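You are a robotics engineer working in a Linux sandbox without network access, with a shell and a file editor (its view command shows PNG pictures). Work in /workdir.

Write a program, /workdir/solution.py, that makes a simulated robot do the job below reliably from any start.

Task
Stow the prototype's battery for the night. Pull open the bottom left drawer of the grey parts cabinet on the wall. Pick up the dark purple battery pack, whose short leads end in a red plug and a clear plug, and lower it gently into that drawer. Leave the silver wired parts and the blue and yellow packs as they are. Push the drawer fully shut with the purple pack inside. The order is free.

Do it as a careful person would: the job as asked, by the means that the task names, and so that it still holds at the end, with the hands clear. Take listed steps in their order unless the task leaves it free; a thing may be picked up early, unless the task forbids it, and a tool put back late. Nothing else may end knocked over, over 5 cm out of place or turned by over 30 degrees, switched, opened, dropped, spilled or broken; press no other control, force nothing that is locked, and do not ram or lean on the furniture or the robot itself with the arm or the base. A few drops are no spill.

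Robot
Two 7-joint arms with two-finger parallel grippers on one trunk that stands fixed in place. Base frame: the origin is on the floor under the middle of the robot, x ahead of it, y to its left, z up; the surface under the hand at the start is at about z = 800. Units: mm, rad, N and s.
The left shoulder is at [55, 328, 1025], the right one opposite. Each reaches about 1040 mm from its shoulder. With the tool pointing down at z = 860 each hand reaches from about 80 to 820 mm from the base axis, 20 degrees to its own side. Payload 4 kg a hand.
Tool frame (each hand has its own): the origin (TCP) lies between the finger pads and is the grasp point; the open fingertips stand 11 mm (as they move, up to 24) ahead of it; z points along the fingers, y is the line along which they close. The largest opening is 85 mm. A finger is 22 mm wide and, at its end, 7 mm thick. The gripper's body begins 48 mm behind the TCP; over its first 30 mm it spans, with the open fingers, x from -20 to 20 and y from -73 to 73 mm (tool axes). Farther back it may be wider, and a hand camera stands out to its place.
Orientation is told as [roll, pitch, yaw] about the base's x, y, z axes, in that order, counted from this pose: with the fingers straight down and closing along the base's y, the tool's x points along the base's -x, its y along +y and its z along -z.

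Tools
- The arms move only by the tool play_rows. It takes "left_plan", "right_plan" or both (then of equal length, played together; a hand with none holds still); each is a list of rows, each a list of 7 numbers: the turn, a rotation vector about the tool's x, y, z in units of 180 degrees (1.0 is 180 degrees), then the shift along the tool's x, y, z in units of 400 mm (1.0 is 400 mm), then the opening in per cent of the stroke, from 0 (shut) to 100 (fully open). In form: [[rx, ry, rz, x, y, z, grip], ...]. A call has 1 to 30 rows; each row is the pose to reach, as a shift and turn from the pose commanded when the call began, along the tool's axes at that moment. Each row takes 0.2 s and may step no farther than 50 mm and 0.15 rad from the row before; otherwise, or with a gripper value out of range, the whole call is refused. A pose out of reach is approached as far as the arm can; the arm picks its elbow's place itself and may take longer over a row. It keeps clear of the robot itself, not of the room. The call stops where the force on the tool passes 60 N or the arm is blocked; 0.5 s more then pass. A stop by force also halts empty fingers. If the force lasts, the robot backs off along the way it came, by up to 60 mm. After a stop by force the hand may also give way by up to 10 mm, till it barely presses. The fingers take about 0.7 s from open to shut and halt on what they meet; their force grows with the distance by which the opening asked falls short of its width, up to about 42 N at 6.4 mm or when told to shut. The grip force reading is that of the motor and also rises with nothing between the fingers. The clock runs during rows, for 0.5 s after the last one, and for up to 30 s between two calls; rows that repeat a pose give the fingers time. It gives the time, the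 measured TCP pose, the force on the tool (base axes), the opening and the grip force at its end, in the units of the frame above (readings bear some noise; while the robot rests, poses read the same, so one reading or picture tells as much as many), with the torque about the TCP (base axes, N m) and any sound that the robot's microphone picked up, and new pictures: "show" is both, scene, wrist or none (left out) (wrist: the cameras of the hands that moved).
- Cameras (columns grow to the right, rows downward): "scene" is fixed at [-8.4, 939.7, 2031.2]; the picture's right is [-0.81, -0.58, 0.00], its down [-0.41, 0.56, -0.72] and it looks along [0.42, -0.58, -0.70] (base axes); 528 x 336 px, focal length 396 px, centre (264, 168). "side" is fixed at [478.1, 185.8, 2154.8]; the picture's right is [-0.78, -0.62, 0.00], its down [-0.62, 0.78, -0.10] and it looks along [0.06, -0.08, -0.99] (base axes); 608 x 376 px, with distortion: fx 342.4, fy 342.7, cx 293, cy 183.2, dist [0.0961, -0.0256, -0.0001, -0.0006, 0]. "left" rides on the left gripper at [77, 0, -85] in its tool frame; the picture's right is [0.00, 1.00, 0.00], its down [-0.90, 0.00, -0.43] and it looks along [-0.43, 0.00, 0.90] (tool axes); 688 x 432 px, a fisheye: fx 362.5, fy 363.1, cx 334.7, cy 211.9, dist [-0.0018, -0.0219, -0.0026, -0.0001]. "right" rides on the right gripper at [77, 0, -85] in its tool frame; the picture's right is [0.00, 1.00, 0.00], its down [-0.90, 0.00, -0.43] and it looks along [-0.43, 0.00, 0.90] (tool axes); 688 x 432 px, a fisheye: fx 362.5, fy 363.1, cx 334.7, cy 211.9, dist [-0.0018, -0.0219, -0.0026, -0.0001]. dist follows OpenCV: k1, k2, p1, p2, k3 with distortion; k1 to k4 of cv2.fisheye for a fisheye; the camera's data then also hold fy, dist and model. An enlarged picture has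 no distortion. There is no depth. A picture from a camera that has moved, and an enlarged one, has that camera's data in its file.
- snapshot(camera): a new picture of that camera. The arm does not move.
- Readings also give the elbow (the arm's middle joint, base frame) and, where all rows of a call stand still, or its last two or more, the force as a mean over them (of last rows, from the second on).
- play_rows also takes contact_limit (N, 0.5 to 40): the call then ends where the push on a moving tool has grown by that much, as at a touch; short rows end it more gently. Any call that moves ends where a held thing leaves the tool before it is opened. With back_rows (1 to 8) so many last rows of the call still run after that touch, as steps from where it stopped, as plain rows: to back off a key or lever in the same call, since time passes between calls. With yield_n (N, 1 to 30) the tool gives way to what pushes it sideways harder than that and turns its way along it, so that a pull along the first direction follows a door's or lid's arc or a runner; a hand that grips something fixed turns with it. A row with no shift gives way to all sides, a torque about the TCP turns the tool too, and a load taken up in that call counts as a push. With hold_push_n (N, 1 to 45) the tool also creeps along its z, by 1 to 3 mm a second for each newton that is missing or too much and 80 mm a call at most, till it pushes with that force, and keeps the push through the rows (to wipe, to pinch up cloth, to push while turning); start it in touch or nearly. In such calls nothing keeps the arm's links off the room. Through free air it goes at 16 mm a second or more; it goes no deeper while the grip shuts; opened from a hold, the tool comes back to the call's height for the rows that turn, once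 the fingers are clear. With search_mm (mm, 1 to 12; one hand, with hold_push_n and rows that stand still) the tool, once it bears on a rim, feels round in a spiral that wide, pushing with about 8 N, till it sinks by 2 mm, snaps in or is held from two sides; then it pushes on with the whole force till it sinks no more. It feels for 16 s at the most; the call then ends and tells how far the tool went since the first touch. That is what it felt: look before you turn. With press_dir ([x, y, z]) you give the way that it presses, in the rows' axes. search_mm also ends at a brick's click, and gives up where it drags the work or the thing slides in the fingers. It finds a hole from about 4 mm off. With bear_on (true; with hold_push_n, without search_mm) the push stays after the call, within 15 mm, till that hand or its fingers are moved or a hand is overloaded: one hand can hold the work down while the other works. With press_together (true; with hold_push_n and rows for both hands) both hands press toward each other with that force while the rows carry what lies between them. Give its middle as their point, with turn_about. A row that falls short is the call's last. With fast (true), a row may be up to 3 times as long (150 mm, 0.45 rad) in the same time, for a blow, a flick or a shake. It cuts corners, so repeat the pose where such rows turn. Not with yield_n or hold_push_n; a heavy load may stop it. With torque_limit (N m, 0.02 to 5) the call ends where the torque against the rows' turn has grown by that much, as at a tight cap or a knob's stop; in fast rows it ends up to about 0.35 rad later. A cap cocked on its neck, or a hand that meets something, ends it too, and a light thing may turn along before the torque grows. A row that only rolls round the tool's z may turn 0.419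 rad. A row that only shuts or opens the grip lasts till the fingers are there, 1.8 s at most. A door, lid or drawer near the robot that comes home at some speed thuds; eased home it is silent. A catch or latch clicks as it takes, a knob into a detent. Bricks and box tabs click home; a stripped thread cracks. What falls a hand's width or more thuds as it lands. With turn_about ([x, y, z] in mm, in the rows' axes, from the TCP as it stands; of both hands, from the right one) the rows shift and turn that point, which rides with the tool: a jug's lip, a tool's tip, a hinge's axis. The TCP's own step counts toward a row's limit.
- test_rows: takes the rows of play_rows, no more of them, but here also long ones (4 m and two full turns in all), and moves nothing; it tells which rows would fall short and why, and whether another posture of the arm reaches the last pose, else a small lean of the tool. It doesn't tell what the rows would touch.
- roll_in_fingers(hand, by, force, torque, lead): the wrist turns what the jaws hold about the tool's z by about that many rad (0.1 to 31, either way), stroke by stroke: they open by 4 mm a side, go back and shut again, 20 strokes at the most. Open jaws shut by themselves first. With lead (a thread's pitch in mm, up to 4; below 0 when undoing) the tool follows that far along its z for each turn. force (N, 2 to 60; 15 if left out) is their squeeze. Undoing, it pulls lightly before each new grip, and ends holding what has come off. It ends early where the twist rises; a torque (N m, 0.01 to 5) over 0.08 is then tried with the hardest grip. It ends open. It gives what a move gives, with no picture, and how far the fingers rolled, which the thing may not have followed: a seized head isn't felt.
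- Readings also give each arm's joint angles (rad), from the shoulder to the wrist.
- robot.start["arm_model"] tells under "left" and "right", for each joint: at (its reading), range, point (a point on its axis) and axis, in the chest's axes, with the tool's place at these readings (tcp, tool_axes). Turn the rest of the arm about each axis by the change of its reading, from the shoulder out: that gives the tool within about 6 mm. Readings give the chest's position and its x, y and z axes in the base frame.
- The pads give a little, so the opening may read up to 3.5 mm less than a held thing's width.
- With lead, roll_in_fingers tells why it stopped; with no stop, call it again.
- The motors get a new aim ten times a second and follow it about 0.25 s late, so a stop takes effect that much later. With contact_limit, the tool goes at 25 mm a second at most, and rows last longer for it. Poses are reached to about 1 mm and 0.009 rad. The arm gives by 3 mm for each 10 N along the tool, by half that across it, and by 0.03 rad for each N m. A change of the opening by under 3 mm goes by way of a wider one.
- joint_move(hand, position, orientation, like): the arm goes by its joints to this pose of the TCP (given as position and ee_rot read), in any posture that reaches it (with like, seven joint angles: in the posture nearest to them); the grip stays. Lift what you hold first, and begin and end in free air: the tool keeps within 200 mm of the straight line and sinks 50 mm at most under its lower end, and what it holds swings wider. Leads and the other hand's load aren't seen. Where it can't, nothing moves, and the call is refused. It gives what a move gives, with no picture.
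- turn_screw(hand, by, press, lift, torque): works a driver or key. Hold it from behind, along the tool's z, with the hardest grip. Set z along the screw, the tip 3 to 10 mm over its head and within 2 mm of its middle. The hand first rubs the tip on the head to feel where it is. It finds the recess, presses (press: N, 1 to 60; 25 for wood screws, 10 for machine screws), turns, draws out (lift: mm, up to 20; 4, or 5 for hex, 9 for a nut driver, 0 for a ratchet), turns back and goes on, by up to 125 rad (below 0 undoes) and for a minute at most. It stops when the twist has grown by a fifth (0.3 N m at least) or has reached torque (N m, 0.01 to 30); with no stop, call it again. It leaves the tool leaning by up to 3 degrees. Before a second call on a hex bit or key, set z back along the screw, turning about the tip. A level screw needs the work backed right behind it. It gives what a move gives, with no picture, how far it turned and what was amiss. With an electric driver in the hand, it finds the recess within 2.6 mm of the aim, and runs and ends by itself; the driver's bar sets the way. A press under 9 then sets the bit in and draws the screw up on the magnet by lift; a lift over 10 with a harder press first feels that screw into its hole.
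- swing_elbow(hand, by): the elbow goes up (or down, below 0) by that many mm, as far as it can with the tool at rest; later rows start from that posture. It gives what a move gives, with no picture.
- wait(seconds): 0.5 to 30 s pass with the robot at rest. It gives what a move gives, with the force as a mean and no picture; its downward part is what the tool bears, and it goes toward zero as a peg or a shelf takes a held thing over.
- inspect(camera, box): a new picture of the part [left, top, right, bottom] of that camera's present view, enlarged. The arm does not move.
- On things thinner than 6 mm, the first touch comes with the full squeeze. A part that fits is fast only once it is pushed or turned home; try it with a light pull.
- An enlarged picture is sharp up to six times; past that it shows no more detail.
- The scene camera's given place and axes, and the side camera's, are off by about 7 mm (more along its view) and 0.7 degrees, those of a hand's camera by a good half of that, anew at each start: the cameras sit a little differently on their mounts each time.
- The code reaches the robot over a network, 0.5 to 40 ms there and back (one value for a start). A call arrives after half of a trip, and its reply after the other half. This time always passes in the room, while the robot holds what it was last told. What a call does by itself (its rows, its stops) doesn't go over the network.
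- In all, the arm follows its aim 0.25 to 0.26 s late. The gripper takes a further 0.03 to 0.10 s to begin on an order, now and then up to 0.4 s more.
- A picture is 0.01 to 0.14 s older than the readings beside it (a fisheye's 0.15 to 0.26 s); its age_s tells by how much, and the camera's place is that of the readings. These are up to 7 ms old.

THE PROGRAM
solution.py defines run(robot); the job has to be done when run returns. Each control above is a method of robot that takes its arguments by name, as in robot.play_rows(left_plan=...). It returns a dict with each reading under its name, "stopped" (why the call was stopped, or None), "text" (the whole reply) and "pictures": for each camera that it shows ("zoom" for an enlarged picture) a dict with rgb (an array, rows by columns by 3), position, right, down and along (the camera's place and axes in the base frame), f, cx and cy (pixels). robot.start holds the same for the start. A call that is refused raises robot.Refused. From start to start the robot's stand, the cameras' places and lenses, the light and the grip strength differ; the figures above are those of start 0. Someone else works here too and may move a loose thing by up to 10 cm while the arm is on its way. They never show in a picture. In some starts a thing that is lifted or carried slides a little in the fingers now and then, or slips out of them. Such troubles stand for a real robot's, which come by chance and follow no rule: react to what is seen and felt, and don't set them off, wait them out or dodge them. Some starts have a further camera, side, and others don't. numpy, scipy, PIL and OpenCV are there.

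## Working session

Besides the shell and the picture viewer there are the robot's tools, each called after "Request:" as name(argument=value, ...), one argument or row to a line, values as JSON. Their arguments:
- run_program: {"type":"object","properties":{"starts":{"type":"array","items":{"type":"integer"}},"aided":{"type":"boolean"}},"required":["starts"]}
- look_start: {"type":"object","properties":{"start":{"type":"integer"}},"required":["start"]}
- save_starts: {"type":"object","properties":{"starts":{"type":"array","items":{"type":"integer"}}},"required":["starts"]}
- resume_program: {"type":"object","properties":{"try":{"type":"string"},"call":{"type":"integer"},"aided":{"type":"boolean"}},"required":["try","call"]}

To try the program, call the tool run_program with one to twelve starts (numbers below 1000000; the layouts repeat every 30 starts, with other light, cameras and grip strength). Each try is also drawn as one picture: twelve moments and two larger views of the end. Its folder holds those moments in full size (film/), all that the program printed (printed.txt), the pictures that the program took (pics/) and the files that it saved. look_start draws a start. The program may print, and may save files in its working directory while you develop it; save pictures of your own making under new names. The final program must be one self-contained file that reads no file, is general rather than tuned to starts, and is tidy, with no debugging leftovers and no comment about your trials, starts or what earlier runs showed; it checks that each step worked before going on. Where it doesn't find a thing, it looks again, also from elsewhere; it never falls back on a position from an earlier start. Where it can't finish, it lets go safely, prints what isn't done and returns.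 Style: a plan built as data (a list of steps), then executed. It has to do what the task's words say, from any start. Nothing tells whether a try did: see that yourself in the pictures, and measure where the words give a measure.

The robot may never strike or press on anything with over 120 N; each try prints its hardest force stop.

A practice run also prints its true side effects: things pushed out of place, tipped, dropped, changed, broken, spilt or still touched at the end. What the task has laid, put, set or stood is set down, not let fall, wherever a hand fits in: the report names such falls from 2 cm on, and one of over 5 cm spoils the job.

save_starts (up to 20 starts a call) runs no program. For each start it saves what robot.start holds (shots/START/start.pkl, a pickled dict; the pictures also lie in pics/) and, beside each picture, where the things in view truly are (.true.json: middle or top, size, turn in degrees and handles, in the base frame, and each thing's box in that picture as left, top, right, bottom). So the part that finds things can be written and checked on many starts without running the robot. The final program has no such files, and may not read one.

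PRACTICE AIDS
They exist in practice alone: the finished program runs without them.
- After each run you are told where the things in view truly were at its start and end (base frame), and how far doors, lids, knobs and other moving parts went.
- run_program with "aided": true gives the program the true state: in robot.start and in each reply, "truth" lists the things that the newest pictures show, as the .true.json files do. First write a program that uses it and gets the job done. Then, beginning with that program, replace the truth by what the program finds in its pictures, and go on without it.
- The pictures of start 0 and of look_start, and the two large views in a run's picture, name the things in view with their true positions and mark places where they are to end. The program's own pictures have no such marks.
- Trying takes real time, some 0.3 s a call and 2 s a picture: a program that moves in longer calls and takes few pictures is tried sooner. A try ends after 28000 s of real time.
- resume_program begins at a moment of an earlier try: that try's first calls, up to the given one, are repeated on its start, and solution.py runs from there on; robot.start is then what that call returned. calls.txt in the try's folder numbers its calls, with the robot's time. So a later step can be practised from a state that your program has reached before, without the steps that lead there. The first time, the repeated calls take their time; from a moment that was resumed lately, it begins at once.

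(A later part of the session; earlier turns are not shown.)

```bash
cd /workdir && wc -l src/*.py && cat src/c_job.py
```

```text
  407 src/a_base.py
  301 src/b_sight.py
  634 src/c_job.py
 1342 total


# ---------------------------------------------------------------------------- drawer and grips

@dataclass
class Drawer:
    """The middle of the shut drawer's front at its tab's height; axes run in, left and up."""
    front: np.ndarray
    axes: np.ndarray
    out: float = 0.0

    @property
    def inward(self):
        return self.axes[:, 0]

    def at(self, inward, left=0.0, up=0.0):
        """A place counted from the front as it now stands."""
        return self.front + self.axes @ [inward - self.out, left, up]

    def local(self, places):
        return (places - self.at(0)) @ self.axes

    def is_over(self, place, margin=0.0):
        """Whether a place is above the drawer's floor, or within a margin round it."""
        inward, left, up = self.local(place)
        return (DRAWER_WALL - margin < inward < DRAWER_WALL + DRAWER_INSIDE[0] + margin
                and abs(left) < DRAWER_INSIDE[1] / 2 + margin and up > DRAWER_FLOOR)

    def holds(self, pack):
        """Whether the pack lies on the drawer's floor, all of it well below the rim."""
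        corners = pack.middle + grid(*[[-s / 2, s / 2] for s in (
            PACK_LENGTH, pack.face.width, pack.face.height)]) @ pack.axes.T
        return self.is_over(pack.middle) and self.local(corners)[:, 2].max() < DRAWER_RIM - 12

    def fouls(self, pose):
        """Whether a hand at that pose would touch the cabinet or the wall."""
        inward, left, up = ((pose[0] + HAND_CORNERS @ pose[1].T - self.front) @ self.axes).T
        cabinet = (inward > -TAB_DEPTH - 10) & (up > DRAWER_FLOOR - 25) & (left < 70)
        return bool(np.any(cabinet | (inward > DRAWER_INSIDE[0] - 50)))


@dataclass(frozen=True, eq=False)
class Grip:
    """A way to hold the pack: the tool's pose in the pack's axes and the fingers' openings."""
    name: str
    pos: np.ndarray
    rot: np.ndarray
    width: float
    opening: float

    @classmethod
    def with_tips(cls, name, tips, rot, width, opening):
        return cls(name, tips - tip_lead(width) * rot[:, 2], rot, width, opening)

    def pose(self, middle, axes):
        return middle + axes @ self.pos, axes @ self.rot

    def as_closed(self, pack, pos, rot):
        """The grip that results at a tool pose: the fingers centre and square the pack."""
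        pos, rot = pack.axes.T @ (pos - pack.middle), pack.axes.T @ rot
        closing = rot[:, 1]
        nearest_axis = np.sign(closing) * (np.abs(closing) == np.abs(closing).max())
        square = Rotation.align_vectors(nearest_axis, closing)[0].as_matrix()
        return replace(self, pos=square @ (pos - (pos @ closing) * closing), rot=square @ rot)

    def approach(self, pack):
        """The poses above the pack, just short of it and round it."""
        pos, rot = self.pose(pack.middle, pack.axes)
        near = pos - 20 * rot[:, 2] + 22 * UP, rot
        return [raised(near, 75), near, (pos, rot)]


def loop_side(face):
    """The side on which a flat pack has its cable loop; its leads leave on the other side."""
    return Y if face is BACK else -Y


def end_grip(face):
    """By the ends, from the loop's side, leaning so that the hand can roll the pack upright."""
    tips = loop_side(face) + (face.height / 2 - 6) * UP
    return Grip.with_tips("ends", tips, leaning(-loop_side(face), 48), PACK_LENGTH, STROKE)


def side_grips(pack):
    """By the sides from above: square to the pack, and, if it lies aslant, more upright too."""
    face, roll = pack.face, np.degrees(np.arctan2(pack.axes[2, 1], pack.axes[2, 2]))
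    for share in (0, 0.4, 0.7, 1) if abs(roll) > 8 else (0,):
        righting = turn(X, -share * roll)
        tips = righting @ UP * (face.height / 2 - 10 - share * abs(roll) / 8)
        for way in (1, -1):
            yield Grip.with_tips(f"sides {share} {way}", tips, righting @ leaning(way * X, 12),
                                 face.width, face.width + 26)


def stowing_grip():
    """A standing pack by its sides, from behind and high up, so that it hangs below the gripper."""
    rot = leaning(X, STOW_LEAN + STOW_TILT)
    lowest_corner = -8 * X + (PACK_WIDTH / 2 - 12) * UP
    tips = lowest_corner + FINGER_HALF_WIDTH * rot[:, 0]
    return Grip.with_tips("stowing", tips, rot, PACK_THICKNESS, PACK_THICKNESS + 29)


# ---------------------------------------------------------------------------- the job

class Job:
    """What is known so far, and the steps of the plan."""

    WALL_VIEWPOINTS = ([430, -60, 1100], [380, -280, 1200], [380, 100, 1250])
    BENCH_VIEWPOINTS = (([430, 300, 1200], [430, 580, 1200], [620, 580, 1200], [600, 300, 1200]),
                        ([620, 60, 1250], [430, 40, 1250]),
                        ([430, 820, 1200], [600, 720, 1150], [720, 450, 1150]))
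    HEADINGS = (-125, 130, -105, -145, 110, 150, -90, 90, -60, 60, 0)

    def __init__(self, robot):
        self.left, self.right = Hand(robot, "left"), Hand(robot, "right")
        self.drawer: Optional[Drawer] = None
        self.pinch_place = None         # where the right hand is when it holds the shut drawer
        self.bench: Optional[BenchMap] = None
        self.pack: Optional[Pack] = None
        self.pack_seen_twice = False    # in the same place, by two looks in a row
        self.expected: Optional[Pack] = None
        self.grip: Optional[Grip] = None
        self.failed_grips = []

    # ---- what holds at present

    def holds_tab(self):
        return self.right.asked_width == 0 and 1 < self.right.width < 6

    def holds_pack(self):
        return self.grip is not None and -4 < self.left.width - self.grip.width < 5

    def drawer_is_open(self):
        return self.holds_tab() and self.drawer.out > DRAWER_TRAVEL - 4

    def pack_is_stowed(self):
        return self.pack is not None and self.grip is None and self.drawer.holds(self.pack)

    def pack_is_ready(self):
        """Whether the pack can be taken to the drawer from where it stands."""
        pack = self.pack
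        return self.pack_is_stowed() or (
            pack.face.height == PACK_WIDTH and pack.tilt < 25
            and abs(pack.bottom_z - BENCH_Z) < 8 and self.bench.room_at(pack.middle) > 50
            and self.feasible(stowing_grip().approach(pack)))

    def feasible(self, poses):
        return not any(map(self.drawer.fouls, poses)) and self.left.can_reach(poses)

    # ---- the cameras

    def check_cameras(self, failures):
        for hand in (self.left, self.right):
            if failures:
                hand.reach(hand.pos + [-40, 0, -30], turn(UP, 25) @ hand.rot)
            hand.camera_error = np.zeros(3)
            hand.camera_error, contrast = camera_offset(hand, hand.look())
            if contrast < 0.3:
                raise StepFailed(f"the {hand.name} camera does not show its fingertips clearly")

    # ---- the drawer

    def find_drawer(self, failures):
        hand, rot = self.right, leaning(X, 65, camera_above=False)
        viewpoint = self.WALL_VIEWPOINTS[failures % len(self.WALL_VIEWPOINTS)]
        poses = [hand.camera_pose(viewpoint + side * Y, rot) for side in (-70, 30)]
        hand.go(poses)
        views = [hand.look()]
        hand.reach(*poses[1])
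        views.append(hand.look())
        labels = find_labels(views)
        if len(labels) < 6:
            raise StepFailed("no cabinet is in view")
        labels = np.array([fit_label(views, label, np.eye(3), [14, 6, 6])[0] for label in labels])
        axes = turn(UP, -np.degrees(np.arctan(stats.theilslopes(labels[:, 0], labels[:, 1])[0])))
        bottom_row = labels[labels[:, 2] < labels[:, 2].min() + 30]
        label = bottom_row[bottom_row[:, 1].argmax()]
        gaps = np.abs(labels[:, None] - labels)[..., 1:].reshape(-1, 2)
        pitch = [np.median(gap[(gap > 40) & (gap < 130)]) for gap in gaps.T]

        for _ in range(3):
            views = self.look_at_label(label, axes)
            label, contrast = fit_label(views, label, axes, [15, 12, 12])
            if contrast < 0.28:
                raise StepFailed("the drawer's label does not show from close by")
            further = [fit_label(views, label + step, axes, [3, 5, 5])
                       for step in (pitch[0] * axes[:, 1], -pitch[1] * UP)]
            further, further_contrast = max(further, key=lambda fit: fit[1])
            if further_contrast < 0.6 * contrast:
                self.drawer = Drawer(label + fit_tab_height(views, label, axes) * UP, axes)
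                return
            label = further
        raise StepFailed("the cabinet's bottom left corner is not in view")

    def look_at_label(self, label, axes):
        """Two close pictures of a drawer's front, taken by the right hand."""
        hand, rot = self.right, axes @ tool_axes(heading(-10), -Y)
        poses = [hand.camera_pose(label + axes @ [-210, left, TAB_ABOVE_LABEL], rot)
                 for left in (-100, 0)]
        pinch = self.tab_pose(Drawer(label + TAB_ABOVE_LABEL * UP, axes))
        if np.linalg.norm(hand.pos - poses[0][0]) > 150:
            hand.go([(poses[0][0] - 100 * axes[:, 0], rot), *poses, pinch,
                     (pinch[0] - DRAWER_TRAVEL * axes[:, 0], pinch[1])])
        views = []
        for pose in poses:
            hand.reach(*pose)
            views.append(hand.zoom(label + 30 * axes[:, 1], 130))
        return views

    @staticmethod
    def tab_pose(drawer):
        """The pose that pinches the tab from the right, which leaves the left hand room."""
        rot = drawer.axes @ tool_axes(heading(45), -Y)
        return drawer.at(-FINGER_HALF_WIDTH * np.sqrt(0.5), -6) - tip_lead(0) * rot[:, 2], rot

    def pinch_tab(self):
        """Feels for the drawer's front, which eases it shut, and closes the fingers on its tab."""
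        hand, drawer = self.right, self.drawer
        pos, rot = self.tab_pose(drawer)
        hand.asked_width = 25
        if np.linalg.norm(hand.pos - pos) > 150:
            hand.go([(pos - 210 * drawer.inward, rot), (pos, rot)])
        hand.reach(pos - 28 * drawer.inward, rot, within=1.5)
        pos = pos + drawer.out * drawer.inward
        touched = hand.move(pos + 10 * drawer.inward, rot, step=3, contact_limit=3)
        depth = (hand.pos - pos) @ drawer.inward
        if not touched or abs(depth) > 7:
            raise StepFailed("the drawer's front was not felt where it was seen")
        drawer.front, drawer.out = drawer.front + depth * drawer.inward, 0.0
        hand.reach(hand.pos - 2.5 * drawer.inward, rot, within=1.5)
        hand.set_fingers(0)
        self.pinch_place = hand.pos
        if not self.holds_tab():
            raise StepFailed("the fingers missed the drawer's tab")

    def slide_drawer(self, out, step, limit):
        """Slides the held drawer along its runner until it is that far out or meets a stop."""
        hand, drawer = self.right, self.drawer
        stopped = hand.move(hand.pos - (out - drawer.out) * drawer.inward, step=step,
                            contact_limit=limit, yield_n=3)
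        drawer.out = (self.pinch_place - hand.pos) @ drawer.inward
        return stopped

    def open_drawer(self, _):
        hand, drawer = self.right, self.drawer
        if not self.holds_tab():
            self.pinch_tab()
        self.slide_drawer(DRAWER_TRAVEL - 15, step=8, limit=12)
        stopped = self.slide_drawer(DRAWER_TRAVEL + 8, step=3, limit=5)
        if not (stopped and self.drawer_is_open()):
            raise StepFailed(f"the drawer came out by {drawer.out:.0f} mm, not to its stop")
        inward = level(self.pinch_place - hand.pos)
        drawer.axes = np.column_stack([inward, np.cross(UP, inward), UP])

    def shut_drawer(self, failures):
        if not self.holds_tab():
            self.pinch_tab()
        elif failures:
            self.slide_drawer(min(self.drawer.out + 30, DRAWER_TRAVEL - 5), step=8, limit=12)
        self.slide_drawer(12, step=8, limit=6 + 3 * failures)
        stopped = self.slide_drawer(-6, step=2, limit=6 + 3 * failures)
        if not stopped or self.drawer.out > 1.5:
            raise StepFailed(f"the drawer is still {self.drawer.out:.1f} mm open")
        self.drawer.out = 0.0
        self.release_tab()

    def release_tab(self):
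        hand = self.right
        if hand.asked_width < STROKE:
            hand.set_fingers(25)
            hand.move(hand.pos - 40 * self.drawer.inward, step=10)
            hand.asked_width = STROKE
            hand.move(hand.pos - 60 * self.drawer.inward)

    def check_shut(self, _):
        """Sees that the drawer's front, now let go, is back where it was at first."""
        drawer = self.drawer
        label = drawer.at(0, 0, -TAB_ABOVE_LABEL)
        views = self.look_at_label(label, drawer.axes)
        label, contrast = fit_label(views, label, drawer.axes, [15, 6, 6])
        if contrast < 0.28 or drawer.local(label)[0] < -5:
            drawer.out = 20.0
            raise StepFailed("the drawer does not look shut")

    # ---- finding the pack

    def look_closely(self, guess, toward=None):
        """Measures the pack from three places above a guess; None if it is not there."""
        hand = self.left
        toward = level(guess - hand.kinematics.shoulder) if toward is None else level(toward)
        for back, swing in grid([0, 70, 140], [0, 35, -35, 70, -70, 110, -110, 180]):
            rot = leaning(turn(UP, swing) @ toward, 25)
            above = guess + 235 * UP - back * self.drawer.inward
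            poses = [hand.camera_pose(above + side * rot[:, 1] + 25 * level(rot[:, 0]), rot)
                     for side in (-65, 0, 65)]
            if self.feasible(poses):
                break
        else:
            return None
        hand.asked_width = STROKE
        hand.go(poses)
        views = self.pictures_from(poses, guess)
        pack = fit_pack(views, guess, BENCH_Z)
        if pack is not None and shows_alike(views, pack):
            return pack
        if max(purple_area(view, guess) for view in views) < 150:
            return None
        point = guess if pack is None else pack.middle
        views += self.pictures_round(point, rot)
        views.sort(key=lambda view: -purple_area(view, point))
        return fit_pack(views[:4], point, BENCH_Z) or pack

    def pictures_round(self, point, rot):
        """Slanting pictures from all round a point, some of which are free of glare."""
        views = []
        for bearing in range(30, 360, 60):
            slant = turn(turn(UP, bearing) @ level(rot[:, 0]), 22)
            pose = self.left.camera_pose(point + 255 * slant @ UP, slant @ rot)
            if not self.drawer.fouls(pose) and self.left.can_follow([pose]):
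                views += self.pictures_from([pose], point)
        return views

    def pictures_from(self, poses, point):
        views = []
        for pose in poses:
            if np.linalg.norm(pose[0] - self.left.pos) > 5:
                self.left.reach(*pose)
            views.append(self.left.zoom(point, 115))
        return views

    def measure(self, guess, toward=None):
        """Looks closely, and once more from right above if the pack is off to one side."""
        pack = self.look_closely(guess, toward)
        if pack is not None and np.linalg.norm(pack.middle - guess) > 45:
            pack = self.look_closely(pack.middle, toward)
        return pack

    def look_into_drawer(self):
        hand, drawer = self.left, self.drawer
        rot, middle = leaning(drawer.inward, 41), drawer.at(80, 0, -10)
        poses = [hand.camera_pose(drawer.at(15, left, 215), rot) for left in (-35, 10, 55)]
        hand.asked_width = STROKE
        if np.linalg.norm(hand.pos - poses[0][0]) > 150:
            hand.go([(drawer.at(-130, 195, 110), rot), *poses])
        pack = fit_pack(self.pictures_from(poses, middle), middle, drawer.at(0, 0, DRAWER_FLOOR)[2])
        hand.reach(drawer.at(-130, 195, 110), rot)
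        return pack

    def search_bench(self):
        hand, rot, views, tried = self.left, leaning(X, 25), [], []
        hand.asked_width = STROKE
        for viewpoints in self.BENCH_VIEWPOINTS:
            hand.rise(FREE_AIR_Z)
            for viewpoint in viewpoints:
                hand.go([hand.camera_pose(np.array(viewpoint, float), rot)])
                views.append(hand.look())
            self.bench = self.bench or BenchMap(views)
            for spot in purple_spots(views):
                if all(np.linalg.norm(spot - other) > 50 for other in tried):
                    tried.append(spot)
                    with suppress(hand.robot.Refused):
                        if (pack := self.measure(spot)) is not None:
                            return pack
        return None

    def find_pack(self, _):
        """Looks where the pack should be, then in the drawer, then all over the bench."""
        last, expected, pack = self.pack, self.expected, None
        if expected is not None and not self.under_open_drawer(expected.middle):
            pack = self.measure(expected.middle, expected.nose if expected.face is SPINE else None)
        if pack is None and self.drawer_is_open():
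            pack = self.look_into_drawer()
            if pack is None:
                self.shut_drawer(0)
                self.send_home(self.right)
        pack = pack or self.search_bench()
        self.pack = self.expected = pack
        if pack is None:
            raise StepFailed("the purple pack is nowhere in view")
        self.pack_seen_twice = last is not None and np.linalg.norm(pack.middle - last.middle) < 4
        if not self.pack_seen_twice:
            self.failed_grips = []

    def under_open_drawer(self, place):
        inward, left, _ = self.drawer.local(place)
        return self.holds_tab() and inward > -280 and left < 220

    # ---- handling the pack

    def feel_way(self, grip, pose, step, limit):
        """Moves the open hand towards the pack, but not against anything."""
        self.left.move(*pose, step, contact_limit=limit)
        if np.linalg.norm(self.left.pos - pose[0]) > 4:
            self.failed_grips.append(grip.name)
            raise StepFailed("the fingers were held up on their way to the pack")

    def take(self, grip, then):
        """Grips the pack after a last look at it and lifts it. `then` are the poses to follow."""
        hand, pack = self.left, self.pack
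        above, near, _ = grip.approach(pack)
        hand.asked_width = grip.opening
        hand.go([above, near, *then])
        self.feel_way(grip, near, step=20, limit=8)
        view = hand.zoom(pack.top, 60)
        top, axes, match = refine_face([view], pack.face, pack.top, pack.axes, [0, 1, 5])
        unmoved = np.linalg.norm(top - pack.top) < 8 and angle_between(axes, pack.axes) < 8
        if match > GOOD_MATCH and unmoved:
            pack = Pack(pack.middle + top - pack.top, axes, pack.face)
        elif not self.pack_seen_twice:
            raise StepFailed("the pack is no longer where it was seen")

        self.feel_way(grip, grip.pose(pack.middle, pack.axes), step=5, limit=4)
        self.grip = grip.as_closed(pack, hand.pos, hand.rot)
        hand.set_fingers(0)
        if not self.holds_pack():
            self.failed_grips.append(grip.name)
            raise StepFailed(f"the fingers closed to {hand.width:.0f} mm, not on the pack")
        self.pack = pack
        self.carry(raised((hand.pos, hand.rot), max(45, BENCH_Z + 60 - pack.bottom_z)), step=10)

    def held_pack(self):
        axes = self.left.rot @ self.grip.rot.T
        return Pack(self.left.pos - axes @ self.grip.pos, axes, self.pack.face)

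    def carry(self, *poses, step=25.0):
        """Carries the pack to the first pose; the others are to follow."""
        if len(poses) > 1:
            self.left.go(poses, step, straight=True)
        else:
            self.left.reach(*poses[0], step)
        if not self.holds_pack():
            raise StepFailed("the pack slipped out of the fingers")

    def set_down(self, deepest):
        """Lowers the pack until it touches, lets go and leaves upward."""
        hand = self.left
        if not hand.move(deepest, step=2, contact_limit=2.5) or not self.holds_pack():
            raise StepFailed("the pack did not come to rest on anything")
        self.let_go(self.grip.opening)

    def let_go(self, opening):
        hand = self.left
        hand.set_fingers(opening)
        self.grip = None
        hand.move(hand.pos - 20 * hand.rot[:, 2] + 25 * UP, step=12)

    def plan_transfer(self):
        """A grip, and the pack as that grip can set it down on the way to being ready."""
        pack = self.pack
        flat = pack.face.height == PACK_THICKNESS
        grips = list(side_grips(pack))
        grips.insert(0 if flat else len(grips), end_grip(pack.face))
        spots = self.bench.clear_spots(np.array([*self.left.home[0][:2], BENCH_Z]))
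        for grip in sorted(grips, key=lambda grip: self.failed_grips.count(grip.name)):
            if not self.feasible(grip.approach(pack)):
                continue
            rolls = flat and grip.name == "ends"
            roll = turn(X, 90 * loop_side(pack.face)[1]) if rolls else np.eye(3)
            face = SPINE if rolls else pack.face
            next_grip = end_grip(face) if flat and not rolls else stowing_grip()
            for spot in spots:
                middle = spot + face.height / 2 * UP
                for yaw in self.HEADINGS:
                    target = Pack(middle, turn(UP, yaw), face)
                    down = grip.pose(middle, target.axes @ roll)
                    askew = [Pack(middle, turn(UP, yaw + off), face) for off in (-12, 12)]
                    there = [*grip.approach(pack)[::-1], raised(down, 50), down]
                    if all(map(self.feasible, [*map(next_grip.approach, askew), there])):
                        return grip, target, roll
        raise StepFailed("the left hand has no way to move the pack to a clear patch")

    def stand_pack(self, _):
        grip, target, roll = self.plan_transfer()
        down = grip.pose(target.middle, target.axes @ roll)
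        self.take(grip, then=[raised(down, 50), down])
        down = self.grip.pose(target.middle, target.axes @ roll)
        self.carry(raised(down, 50), down)
        self.carry(raised(down, 12))
        self.expected = target
        self.set_down(down[0] - 12 * UP)
        self.left.rise(BENCH_Z + 130)

    def check_ready(self, failures):
        self.find_pack(failures)
        if not (self.pack_is_ready() and self.drawer_is_open()):
            raise StepFailed("the pack does not stand ready to be taken to the open drawer")

    def stowing_pose(self, inward, up, left=0.0):
        """The left hand's pose, that far from the one where the pack's nose meets the floor."""
        drawer, grip = self.drawer, self.grip or stowing_grip()
        resting = drawer.axes @ turn(UP, STOW_YAW)
        nose_edge = np.array([PACK_LENGTH, 0, -PACK_WIDTH]) / 2
        middle = drawer.at(STOW_PLACE[0] + inward, STOW_PLACE[1] + left,
                           DRAWER_FLOOR + PACK_WIDTH / 2 + up)
        middle += resting @ (nose_edge - turn(Y, STOW_TILT) @ nose_edge)
        rot = leaning(resting[:, 0], STOW_LEAN)
        return middle + rot @ grip.rot.T @ grip.pos, rot

    def way_to_drawer(self):
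        return [self.stowing_pose(*offset) for offset in ((-200, 95, 190), (-62, 90, 8), (0, 0, 0))]

    def pick_up_pack(self, _):
        self.take(stowing_grip(), then=self.way_to_drawer())

    def check_hold(self):
        """Follows the pack if it has slid in the fingers."""
        hand, held = self.left, self.held_pack()
        if held.face is not SPINE:
            return
        slide, contrast = slide_in_hand(hand.zoom(held.top, 45), held)
        if contrast > 0.5 and np.linalg.norm(slide) > 5:
            self.grip = replace(self.grip, pos=self.grip.pos - held.axes.T @ slide)

    def lower_pack(self, _):
        hand = self.left
        self.carry(*self.way_to_drawer())
        self.carry(self.way_to_drawer()[1])
        self.check_hold()
        for offset in WAY_IN:
            pose = self.stowing_pose(*offset)
            for _ in range(3):
                if not hand.move(*pose, step=4, contact_limit=3) or not self.holds_pack():
                    break
            if np.linalg.norm(hand.pos - pose[0]) > 6 or not self.holds_pack():
                raise StepFailed("the pack met something on its way into the drawer")
        touched = hand.move(*self.stowing_pose(0, -20), step=2, contact_limit=2.5)
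        if not touched or hand.pos[2] > self.stowing_pose(0, 18)[0][2] or not self.holds_pack():
            raise StepFailed("the pack did not get down to the drawer's floor")
        self.expected = self.held_pack()
        hand.set_fingers(self.grip.width + 6)
        self.grip = self.pack = None
        hand.move(hand.pos + 45 * UP - 15 * self.drawer.inward, step=10)

    def check_stowed(self, _):
        self.pack = self.look_into_drawer()
        if not self.pack_is_stowed():
            raise StepFailed("the pack does not lie on the drawer's floor")

    # ---- ending

    def send_home(self, hand):
        """Backs away from the cabinet, then goes to where the hand began."""
        hand.asked_width = STROKE
        gap = (self.drawer.front - hand.pos) @ self.drawer.inward
        if gap < 200:
            hand.move(hand.pos - (230 - gap) * self.drawer.inward)
        hand.go([hand.home])

    def park_right_hand(self, _):
        self.send_home(self.right)

    def park_left_hand(self, _):
        self.send_home(self.left)

    def free_left_hand(self):
        """Leaves the left hand empty and in free air, with what it held set down."""
        hand = self.left
        near_cabinet = self.drawer is not None and self.under_open_drawer(hand.pos)
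        if self.grip is not None and not self.holds_pack():
            lost = self.held_pack()
            self.expected = Pack(np.array([*lost.middle[:2], min(lost.middle[2], BENCH_Z + 30)]),
                                 lost.axes, lost.face)
            self.grip = None
            hand.set_fingers(hand.width + 12)
        if near_cabinet and hand.pos[2] > self.drawer.at(0, 0, DRAWER_FLOOR)[2]:
            back = self.drawer.at(-130, 195, 110)
            hand.move(np.array([*(hand.pos - 30 * self.drawer.inward)[:2], back[2]]), step=10)
            hand.move(back)
        if self.grip is not None:
            pack = self.expected = self.pack
            down = self.grip.pose(pack.middle, pack.axes)
            if np.linalg.norm(hand.pos[:2] - down[0][:2]) > 10:
                self.carry(raised(down, 50), down)
            self.set_down(down[0] - 12 * UP)
        if hand.pos[2] < BENCH_Z + 125:
            hand.move(hand.pos + 30 * UP, step=12)
            hand.rise(max(hand.pos[2] + 50, BENCH_Z + 130))


# ---------------------------------------------------------------------------- the plan

@dataclass(frozen=True)
class Step:
    goal: str
    action: Callable                        # takes the job and how often the step has failed
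    tries: int
    back_to: Optional[Callable] = None      # the action to go on with after a failure
    skip_if: Optional[Callable] = None


PLAN = [
    Step("check the hand cameras", Job.check_cameras, 3),
    Step("find the bottom left drawer", Job.find_drawer, 4),
    Step("take the right hand back", Job.park_right_hand, 2),
    Step("find the purple pack", Job.find_pack, 3),
    Step("stand the pack on a clear patch", Job.stand_pack, 10, Job.find_pack, Job.pack_is_ready),
    Step("pull the drawer open", Job.open_drawer, 3, None, Job.drawer_is_open),
    Step("see how the pack stands", Job.check_ready, 10, Job.stand_pack, Job.pack_is_stowed),
    Step("pick the pack up", Job.pick_up_pack, 10, Job.find_pack, Job.pack_is_stowed),
    Step("lower the pack into the drawer", Job.lower_pack, 10, Job.find_pack, Job.pack_is_stowed),
    Step("see that the pack lies inside", Job.check_stowed, 3, Job.find_pack, Job.pack_is_stowed),
    Step("take the left hand clear", Job.park_left_hand, 2),
    Step("push the drawer shut", Job.shut_drawer, 4),
    Step("see that the drawer is shut", Job.check_shut, 2, Job.shut_drawer),
    Step("take the right hand clear", Job.park_right_hand, 2),
]


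def attempt(robot, goal, action, *arguments):
    """Does an action and tells whether it worked; if it did not, prints why."""
    try:
        action(*arguments)
        return True
    except (StepFailed, robot.Refused) as problem:
        print(f"Could not {goal}: {problem}.")
        return False


def run(robot):
    job, failures, index = Job(robot), [0] * len(PLAN), 0
    while index < len(PLAN):
        step = PLAN[index]
        needless = step.skip_if is not None and step.skip_if(job)
        if needless or attempt(robot, step.goal, step.action, job, failures[index]):
            index += 1
            continue
        failures[index] += 1
        free = any(attempt(robot, "free the left hand", job.free_left_hand) for _ in range(3))
        if not free or failures[index] >= step.tries:
            attempt(robot, "let go of the drawer", job.release_tab)
            print("Not done: " + "; ".join(step.goal for step in PLAN[index:]) + ".")
            return
        index = [other.action for other in PLAN].index(step.back_to or step.action)
    print("The purple pack is in the bottom left drawer, and the drawer is shut.")
```

```bash
cd /workdir && cat src/a_base.py
```

```text
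"""Stow the purple battery pack in the bottom left drawer of the parts cabinet.

The right hand pinches the drawer's tab, pulls the drawer out, steadies it and pushes it home.
The left hand moves the pack. On the prototype only the pack's ends are free, and the gripper is
too wide to reach the drawer's floor with a flat pack, so the pack is first stood on its narrow
side on a clear patch of the bench and gripped anew. With its plugs it is longer than the
drawer, so it goes in nose first and along the diagonal.

Lengths are in mm and angles in degrees unless said otherwise; places are in the base frame.
"""
from contextlib import suppress
from dataclasses import dataclass, replace
from functools import cached_property
from typing import Callable, Optional

import cv2
import numpy as np
from scipy import ndimage, optimize, stats
from scipy.spatial.transform import Rotation

X, Y, UP = np.eye(3)
BENCH_Z = 800.0
FREE_AIR_Z = BENCH_Z + 230      # joint moves sag, so they begin and end at least this high

# The pack.
PACK_LENGTH, PACK_WIDTH, PACK_THICKNESS = 63.0, 28.0, 16.0
LOOP_TILT = 17.0                # lying front up on the bench, it is propped up by its cable loop
GOOD_MATCH = 0.12               # the least face_match that counts as seeing the pack

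# A drawer, measured from the middle of its front at the height of its tab.
DRAWER_TRAVEL = 125.0
DRAWER_WALL = 3.0
DRAWER_INSIDE = (145.0, 83.0)
DRAWER_FLOOR, DRAWER_RIM = -32.0, 26.0
LABEL_SIZE = (64.0, 18.0)
TAB_DEPTH, TAB_ABOVE_LABEL = 16.0, 18.0

# How the pack goes into the drawer.
STOW_PLACE = (78.5, -6.5)       # where its middle is to rest: inward and to the left
STOW_YAW = -26.0
STOW_TILT = 15.0                # nose down: red plug under the cabinet, clear plug over the rim
STOW_LEAN = 41.0                # of the hand, from straight down
WAY_IN = ((-45, 46, 8), (-20, 35, 6), (-2.5, 28, 0))    # inward, up and left from the final pose

# The hand.
STROKE = 85.0
FINGER_HALF_WIDTH = 11.0
TOOL_DOWN = np.diag([-1.0, 1.0, -1.0])
HAND_CORNERS = np.array([[x, side * y, z] for side in (1, -1) for x, y, z in (
    (11, 50, 24), (-11, 50, 24), (20, 73, -48), (-20, 73, -48), (88, 25, -84), (98, 25, -105),
    (-54, 25, -83), (45, 45, -300), (-45, 45, -300))], float)


class StepFailed(Exception):
    """A step of the plan did not do what it should."""


# ---------------------------------------------------------------------------- geometry

def unit(v):
    return np.asarray(v, float) / np.linalg.norm(v)


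def level(v):
    """The horizontal direction of a vector."""
    return unit([v[0], v[1], 0.0])


def turn(axis, degrees):
    return Rotation.from_rotvec(unit(axis) * np.radians(degrees)).as_matrix()


def heading(degrees):
    return turn(UP, degrees) @ X


def tool_axes(fingers, camera_side):
    """Tool axes whose z runs along `fingers`, with the camera towards `camera_side`."""
    z = unit(fingers)
    y = unit(np.cross(z, camera_side))
    return np.column_stack([np.cross(y, z), y, z])


def leaning(toward, lean, camera_above=True):
    """Tool axes with the fingers turned from straight down by `lean` to a level direction."""
    fingers = toward * np.sin(np.radians(lean)) - UP * np.cos(np.radians(lean))
    return tool_axes(fingers, toward if camera_above else -toward)


def angle_between(a, b):
    """The angle between two sets of axes."""
    return np.degrees(Rotation.from_matrix(a.T @ b).magnitude())


def raised(pose, by):
    return pose[0] + by * UP, pose[1]


def in_stages(poses, most=35.0):
    """The poses, with others put between them so that no turn exceeds `most`."""
    stages = [poses[0]]
    for (p0, r0), (p1, r1) in zip(poses, poses[1:]):
        spin = Rotation.from_matrix(r0.T @ r1).as_rotvec()
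        shares = np.linspace(0, 1, int(angle_between(r0, r1) / most) + 2)[1:]
        stages += [(p0 + (p1 - p0) * share, r0 @ Rotation.from_rotvec(spin * share).as_matrix())
                   for share in shares]
    return stages


def tip_lead(width):
    """How far the fingertips stand ahead of the TCP; they swing forward as they shut."""
    return np.interp(width, [0, 28, 45, 63, 85], [24, 24, 22, 18, 11])


def grid(*ranges):
    """All combinations of the given values, one to a row."""
    return np.stack(np.meshgrid(*ranges, indexing="ij"), -1).reshape(-1, len(ranges))


def ramp(values, zero, one):
    """Scales values to run from 0 to 1 between two limits."""
    return np.clip((values - zero) / (one - zero), 0, 1)


def climb(score, start, spans, points=7, rounds=4):
    """Maximises score(rows of parameters) on ever finer grids. Returns the row and its score."""
    best, offsets = np.array(start, float), grid(*[np.linspace(-s, s, points) for s in spans])
    for _ in range(rounds):
        scores = score(best + offsets)
        best, offsets = best + offsets[scores.argmax()], offsets * 2.4 / (points - 1)
    return best, scores.max()


# ---------------------------------------------------------------------------- pictures

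class View:
    """A picture with its camera; `shift` corrects the camera's given place."""

    def __init__(self, picture, shift):
        self.rgb = np.asarray(picture["rgb"], np.float32)
        self.position = np.asarray(picture["position"], float) + shift
        self.axes = np.column_stack([picture[k] for k in ("right", "down", "along")])
        self.focal = np.array([picture["f"], picture.get("fy", picture["f"])])
        self.centre = np.array([picture["cx"], picture["cy"]])
        self.fisheye = picture["dist"] if picture.get("model") == "fisheye" else None

    def project(self, points):
        local = (np.asarray(points) - self.position) @ self.axes
        if self.fisheye is None:
            scale = 1 / np.maximum(local[..., 2], 1e-3)
        else:
            radius = np.hypot(local[..., 0], local[..., 1]) + 1e-9
            angle = np.arctan2(radius, local[..., 2])
            scale = angle * np.polyval([*self.fisheye[::-1], 1], angle ** 2) / radius
        return self.centre + self.focal * local[..., :2] * scale[..., None]

    def sample(self, image, points, outside=0.0):
        """The values of a map made from this picture, at a 2-D array of places."""
        pixels = self.project(points).astype(np.float32)
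        return cv2.remap(image, pixels[..., 0], pixels[..., 1], cv2.INTER_LINEAR,
                         borderValue=(outside,) * 4)

    @cached_property
    def shade(self):
        """Brightness on a log scale, on which contrasts do not depend on the light."""
        return np.log(cv2.GaussianBlur(self.rgb.mean(2), (0, 0), 0.7) + 15)

    @cached_property
    def balanced(self):
        """The picture with its colour cast taken out; white surfaces read about 1."""
        pixels = self.rgb[::4, ::4].reshape(-1, 3)
        pixels = pixels[pixels.max(1) < 250]
        white = np.median(pixels[pixels.sum(1) >= np.median(pixels.sum(1))], 0)
        return cv2.GaussianBlur(self.rgb, (0, 0), 1.0) / white

    @cached_property
    def colours(self):
        """How dark purple, how pale and how red each pixel is, from 0 to 1."""
        red, green, blue = np.log(self.balanced + 0.015).transpose(2, 0, 1)
        light = self.balanced.mean(2)
        purple = ramp(np.minimum(red - green, blue - red + 0.06), 0.05, 0.16)
        return np.dstack([purple * ramp(light, 0.55, 0.35), ramp(light, 0.2, 0.45),
                          ramp(red - np.maximum(green, blue), 0.5, 0.9)])


# ---------------------------------------------------------------------------- arms

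class Kinematics:
    """One arm's joints, used to choose postures that keep well inside their ranges."""

    def __init__(self, start, name):
        model = start["arm_model"][name]
        chest, origin = np.array(start["chest axes"]).T, np.array(start["chest position"])
        self.zero = np.array(model["at"])
        self.low, self.high = np.array(model["range"]).T
        self.points = np.array(model["point"]) @ chest.T + origin
        self.axes = np.array([unit(chest @ axis) for axis in model["axis"]])
        self.tcp = chest @ model["tcp"] + origin
        self.tool = Rotation.from_matrix(chest @ np.array(model["tool_axes"]).T).as_matrix()
        self.shoulder = self.points[1]

    def forward(self, q):
        """For rows of joint angles: the TCPs, tool axes, joint places and joint axes."""
        rot, shift = np.tile(np.eye(3), (len(q), 1, 1)), np.zeros((len(q), 3))
        points, axes = [], []
        for point, axis, angle in zip(self.points, self.axes, (q - self.zero).T):
            points.append(rot @ point + shift)
            axes.append(rot @ axis)
            rot = rot @ Rotation.from_rotvec(np.outer(angle, axis)).as_matrix()
            shift = points[-1] - rot @ point
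        return rot @ self.tcp + shift, rot @ self.tool, np.stack(points, 1), np.stack(axes, 1)

    def inverse(self, pos, rot, q, rounds=50, keep_swing=False):
        """Moves rows of joint angles to a pose; also tells which of them got there."""
        margin = np.array([0.2, 0.2, 0.2, 0.1, 0.2, 0.1, 0.2])
        for _ in range(rounds):
            tcp, tool, points, axes = self.forward(q)
            error = np.hstack([(pos - tcp) / 300,
                               Rotation.from_matrix(rot @ tool.transpose(0, 2, 1)).as_rotvec()])
            jac = np.concatenate([np.cross(axes, tcp[:, None] - points) / 300, axes], 2)
            jac[:, 2] *= not keep_swing
            gram = jac.transpose(0, 2, 1) @ jac + 0.003 * np.eye(6)
            step = (jac @ np.linalg.solve(gram, error[..., None]))[..., 0]
            step /= np.maximum(1, np.abs(step).max(1, keepdims=True) / 0.4)
            q = np.clip(q + step, self.low + margin, self.high - margin)
        return q, np.linalg.norm(error, axis=1) < 0.004

    def posture(self, now, poses):
        """Elbow-up joint angles at the first pose from which the others follow, or None."""
        pos, rot = poses[0]
        out = level(pos - 300 * rot[:, 2] - self.shoulder)
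        facing = np.arctan2(out[1], out[0]) * self.axes[0, 2]
        seeds = grid([facing], [0.6], [-1, -0.5, 0, 0.5, 1], [1.5],
                     [-1.2, 1.2], [-1, 1], [-2, 0, 2])
        first, good = self.inverse(pos, rot, seeds, keep_swing=True)
        first = q = first[good & (np.abs(first[:, 0] - facing) < 1.5)]
        strain = np.zeros(len(q))
        for pos, rot in in_stages(poses):
            if len(q) == 0:
                return None
            q, good = self.inverse(pos, rot, q, rounds=20)
            elbow_sag = np.maximum(0, self.shoulder[2] + 230 - self.forward(q)[2][:, 3, 2])
            near_limit = np.maximum(0, np.abs(q[:, ::2]) - 2.2).sum(1)
            strain = np.maximum(strain, elbow_sag / 25 + 5 * near_limit)
            first, q, strain = first[good], q[good], strain[good]
        if len(q) == 0:
            return None
        cost = strain + 1.5 * np.abs(first[:, 2]) + 0.5 * np.linalg.norm(first - now, axis=1)
        return first[np.argmin(cost + np.array([self.detour(now, f) for f in first]) / 100)]

    def detour(self, q0, q1):
        """How far the TCP strays from the straight line as the joints go from q0 to q1."""
        share = np.linspace(0, 1, 9)[:, None]
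        tcp = self.forward(q0 + share * (q1 - q0))[0]
        return np.linalg.norm(tcp - (tcp[0] + share * (tcp[-1] - tcp[0])), axis=1).max()


class Hand:
    """One arm with its gripper and camera."""

    def __init__(self, robot, name):
        self.robot, self.name = robot, name
        self.kinematics = Kinematics(robot.start, name)
        self.asked_width = STROKE
        self._read(robot.start)
        self.home = self.pos, leaning(X, 20)
        self.lens = robot.start["pictures"][name]
        given = View(self.lens, 0)
        self.camera_place = self.rot.T @ (given.position - self.pos)
        self.camera_axes = self.rot.T @ given.axes
        self.camera_error = np.zeros(3)

    def _read(self, reply):
        self.pos = np.array(reply[self.name + "_position"], float)
        self.rot = Rotation.from_euler("xyz", reply[self.name + "_ee_rot"]).as_matrix() @ TOOL_DOWN
        self.joints = np.array(reply[self.name + "_joint angles"], float)
        self.width = reply[self.name + "_gripper_width"]

    def _row(self, pos, rot):
        spin = Rotation.from_matrix(self.rot.T @ rot).as_rotvec()
        return np.concatenate([spin / np.pi, self.rot.T @ (pos - self.pos) / 400])

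    def _plan(self, rows):
        grip = 100 * self.asked_width / STROKE
        return {self.name + "_plan": [[float(v) for v in (*row, grip)] for row in rows]}

    def _play(self, rows, **options):
        reply = self.robot.play_rows(**self._plan(rows), **options)
        self._read(reply)
        return reply["stopped"]

    def move(self, pos, rot=None, step=35.0, **options):
        """Goes in a straight line, `step` a row. Returns why it was stopped, if it was."""
        rot = self.rot if rot is None else rot
        while True:
            whole = self._row(pos, rot)
            count = int(max(np.linalg.norm(pos - self.pos) / step,
                            angle_between(rot, self.rot) / 6.5)) + 1
            rows = [whole * k / count for k in range(1, min(count, 28) + 1)]
            before = self.pos, self.rot
            stopped = self._play(rows + rows[-1:] * 2, **options)
            if stopped or count <= 28:
                return stopped
            if np.linalg.norm(before[0] - self.pos) + angle_between(before[1], self.rot) < 5:
                return "at the end of its reach"

    def reach(self, pos, rot=None, step=35.0, within=5.0, **options):
        """A straight move that has to arrive."""
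        rot = self.rot if rot is None else rot
        for _ in range(3):
            stopped = self.move(pos, rot, step, **options)
            if stopped:
                raise StepFailed(f"the {self.name} hand was {stopped.split(';')[0]}")
            miss, twist = np.linalg.norm(pos - self.pos), angle_between(rot, self.rot)
            if miss < within and twist < within:
                return
        if miss > within + 3 or twist > within + 2:
            raise StepFailed(f"the {self.name} hand cannot reach {np.round(pos)}")

    def can_reach(self, poses):
        return self.kinematics.posture(self.joints, poses) is not None

    def can_follow(self, poses):
        """Whether straight moves lead through the poses from the arm's present posture."""
        rows = [self._row(*pose) for pose in in_stages([(self.pos, self.rot), *poses], 60)[1:]]
        return "every row is in reach" in self.robot.test_rows(**self._plan(rows))["text"]

    def go(self, poses, step=35.0, straight=False):
        """Goes through free air to the first pose, in a posture that suits the others too.

        The elbow wanders on long straight moves, so those are made only when asked for."""
        pos, rot = poses[0]
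        near = np.linalg.norm(pos - self.pos) < 150 and angle_between(rot, self.rot) < 50
        if not ((near or straight) and self.can_follow(poses)):
            try:
                self._change_posture(poses)
            except self.robot.Refused:
                if not self.can_follow(poses):
                    self._change_posture([self.home])
                    self._change_posture(poses)
        self.reach(pos, rot, step)

    def _change_posture(self, poses):
        pos, rot = poses[0]
        if pos[2] < FREE_AIR_Z:
            pos = np.array([pos[0], pos[1], FREE_AIR_Z])
            rot = tool_axes(rot[:, 2] - UP, rot[:, 0])
        for ahead in (poses, poses[:2]):
            posture = self.kinematics.posture(self.joints, [(pos, rot), *ahead])
            if posture is not None:
                break
        else:
            raise StepFailed(f"the {self.name} hand has no posture for {np.round(poses[0][0])}")
        self.rise(FREE_AIR_Z)
        self._joint_move(pos, rot, posture, splits=2)

    def _joint_move(self, pos, rot, posture, splits):
        """A joint move; one that strays far from the straight line or is refused goes in halves."""
        if splits == 0 or self.kinematics.detour(self.joints, posture) < 90:
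            orientation = Rotation.from_matrix(rot @ TOOL_DOWN.T).as_euler("xyz")
            try:
                reply = self.robot.joint_move(
                    hand=self.name, position=pos.tolist(), orientation=orientation.tolist(),
                    like=posture.tolist())
            except self.robot.Refused:
                if splits == 0:
                    raise
            else:
                self._read(reply)
                if reply["stopped"]:
                    raise StepFailed(f"the {self.name} hand was {reply['stopped'].split(';')[0]}")
                return
        halfway = (self.joints + posture)[None] / 2
        middle = (self.pos + pos) / 2, self.kinematics.forward(halfway)[1][0]
        self._joint_move(*middle, self.kinematics.inverse(*middle, halfway)[0][0], splits - 1)
        self._joint_move(pos, rot, posture, splits - 1)

    def rise(self, height):
        """Goes straight up to a height, if it is lower, and turns more upright as it does."""
        if self.pos[2] < height - 5:
            upright = tool_axes(self.rot[:, 2] - UP * (height - self.pos[2]) / 200, self.rot[:, 0])
            self.move(np.array([*self.pos[:2], height]), upright)

    def set_fingers(self, width):
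        self.asked_width = float(np.clip(width, 0, STROKE))
        self._play([np.zeros(6)] * 4)

    def camera_pose(self, place, rot):
        """The tool pose that puts the camera at a place."""
        return place - rot @ (self.camera_place + self.camera_error), rot

    def look(self):
        picture = self.robot.snapshot(camera=self.name)["pictures"][self.name]
        return View(picture, self.rot @ self.camera_error)

    def zoom(self, point, radius):
        """An enlarged picture of a ball around a point."""
        wide = View({**self.lens, "position": self.pos + self.rot @ self.camera_place,
                     **dict(zip(("right", "down", "along"), (self.rot @ self.camera_axes).T))},
                    self.rot @ self.camera_error)
        size = np.array(wide.rgb.shape[1::-1])
        half = min(wide.focal[0] * np.arctan2(radius, np.linalg.norm(point - wide.position)),
                   size.min() / 2 - 1)
        middle = np.clip(wide.project(point), half, size - half)
        box = [int(v) for v in (*(middle - half), *(middle + half))]
        picture = self.robot.inspect(camera=self.name, box=box)["pictures"]["zoom"]
        return View(picture, self.rot @ self.camera_error)
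```

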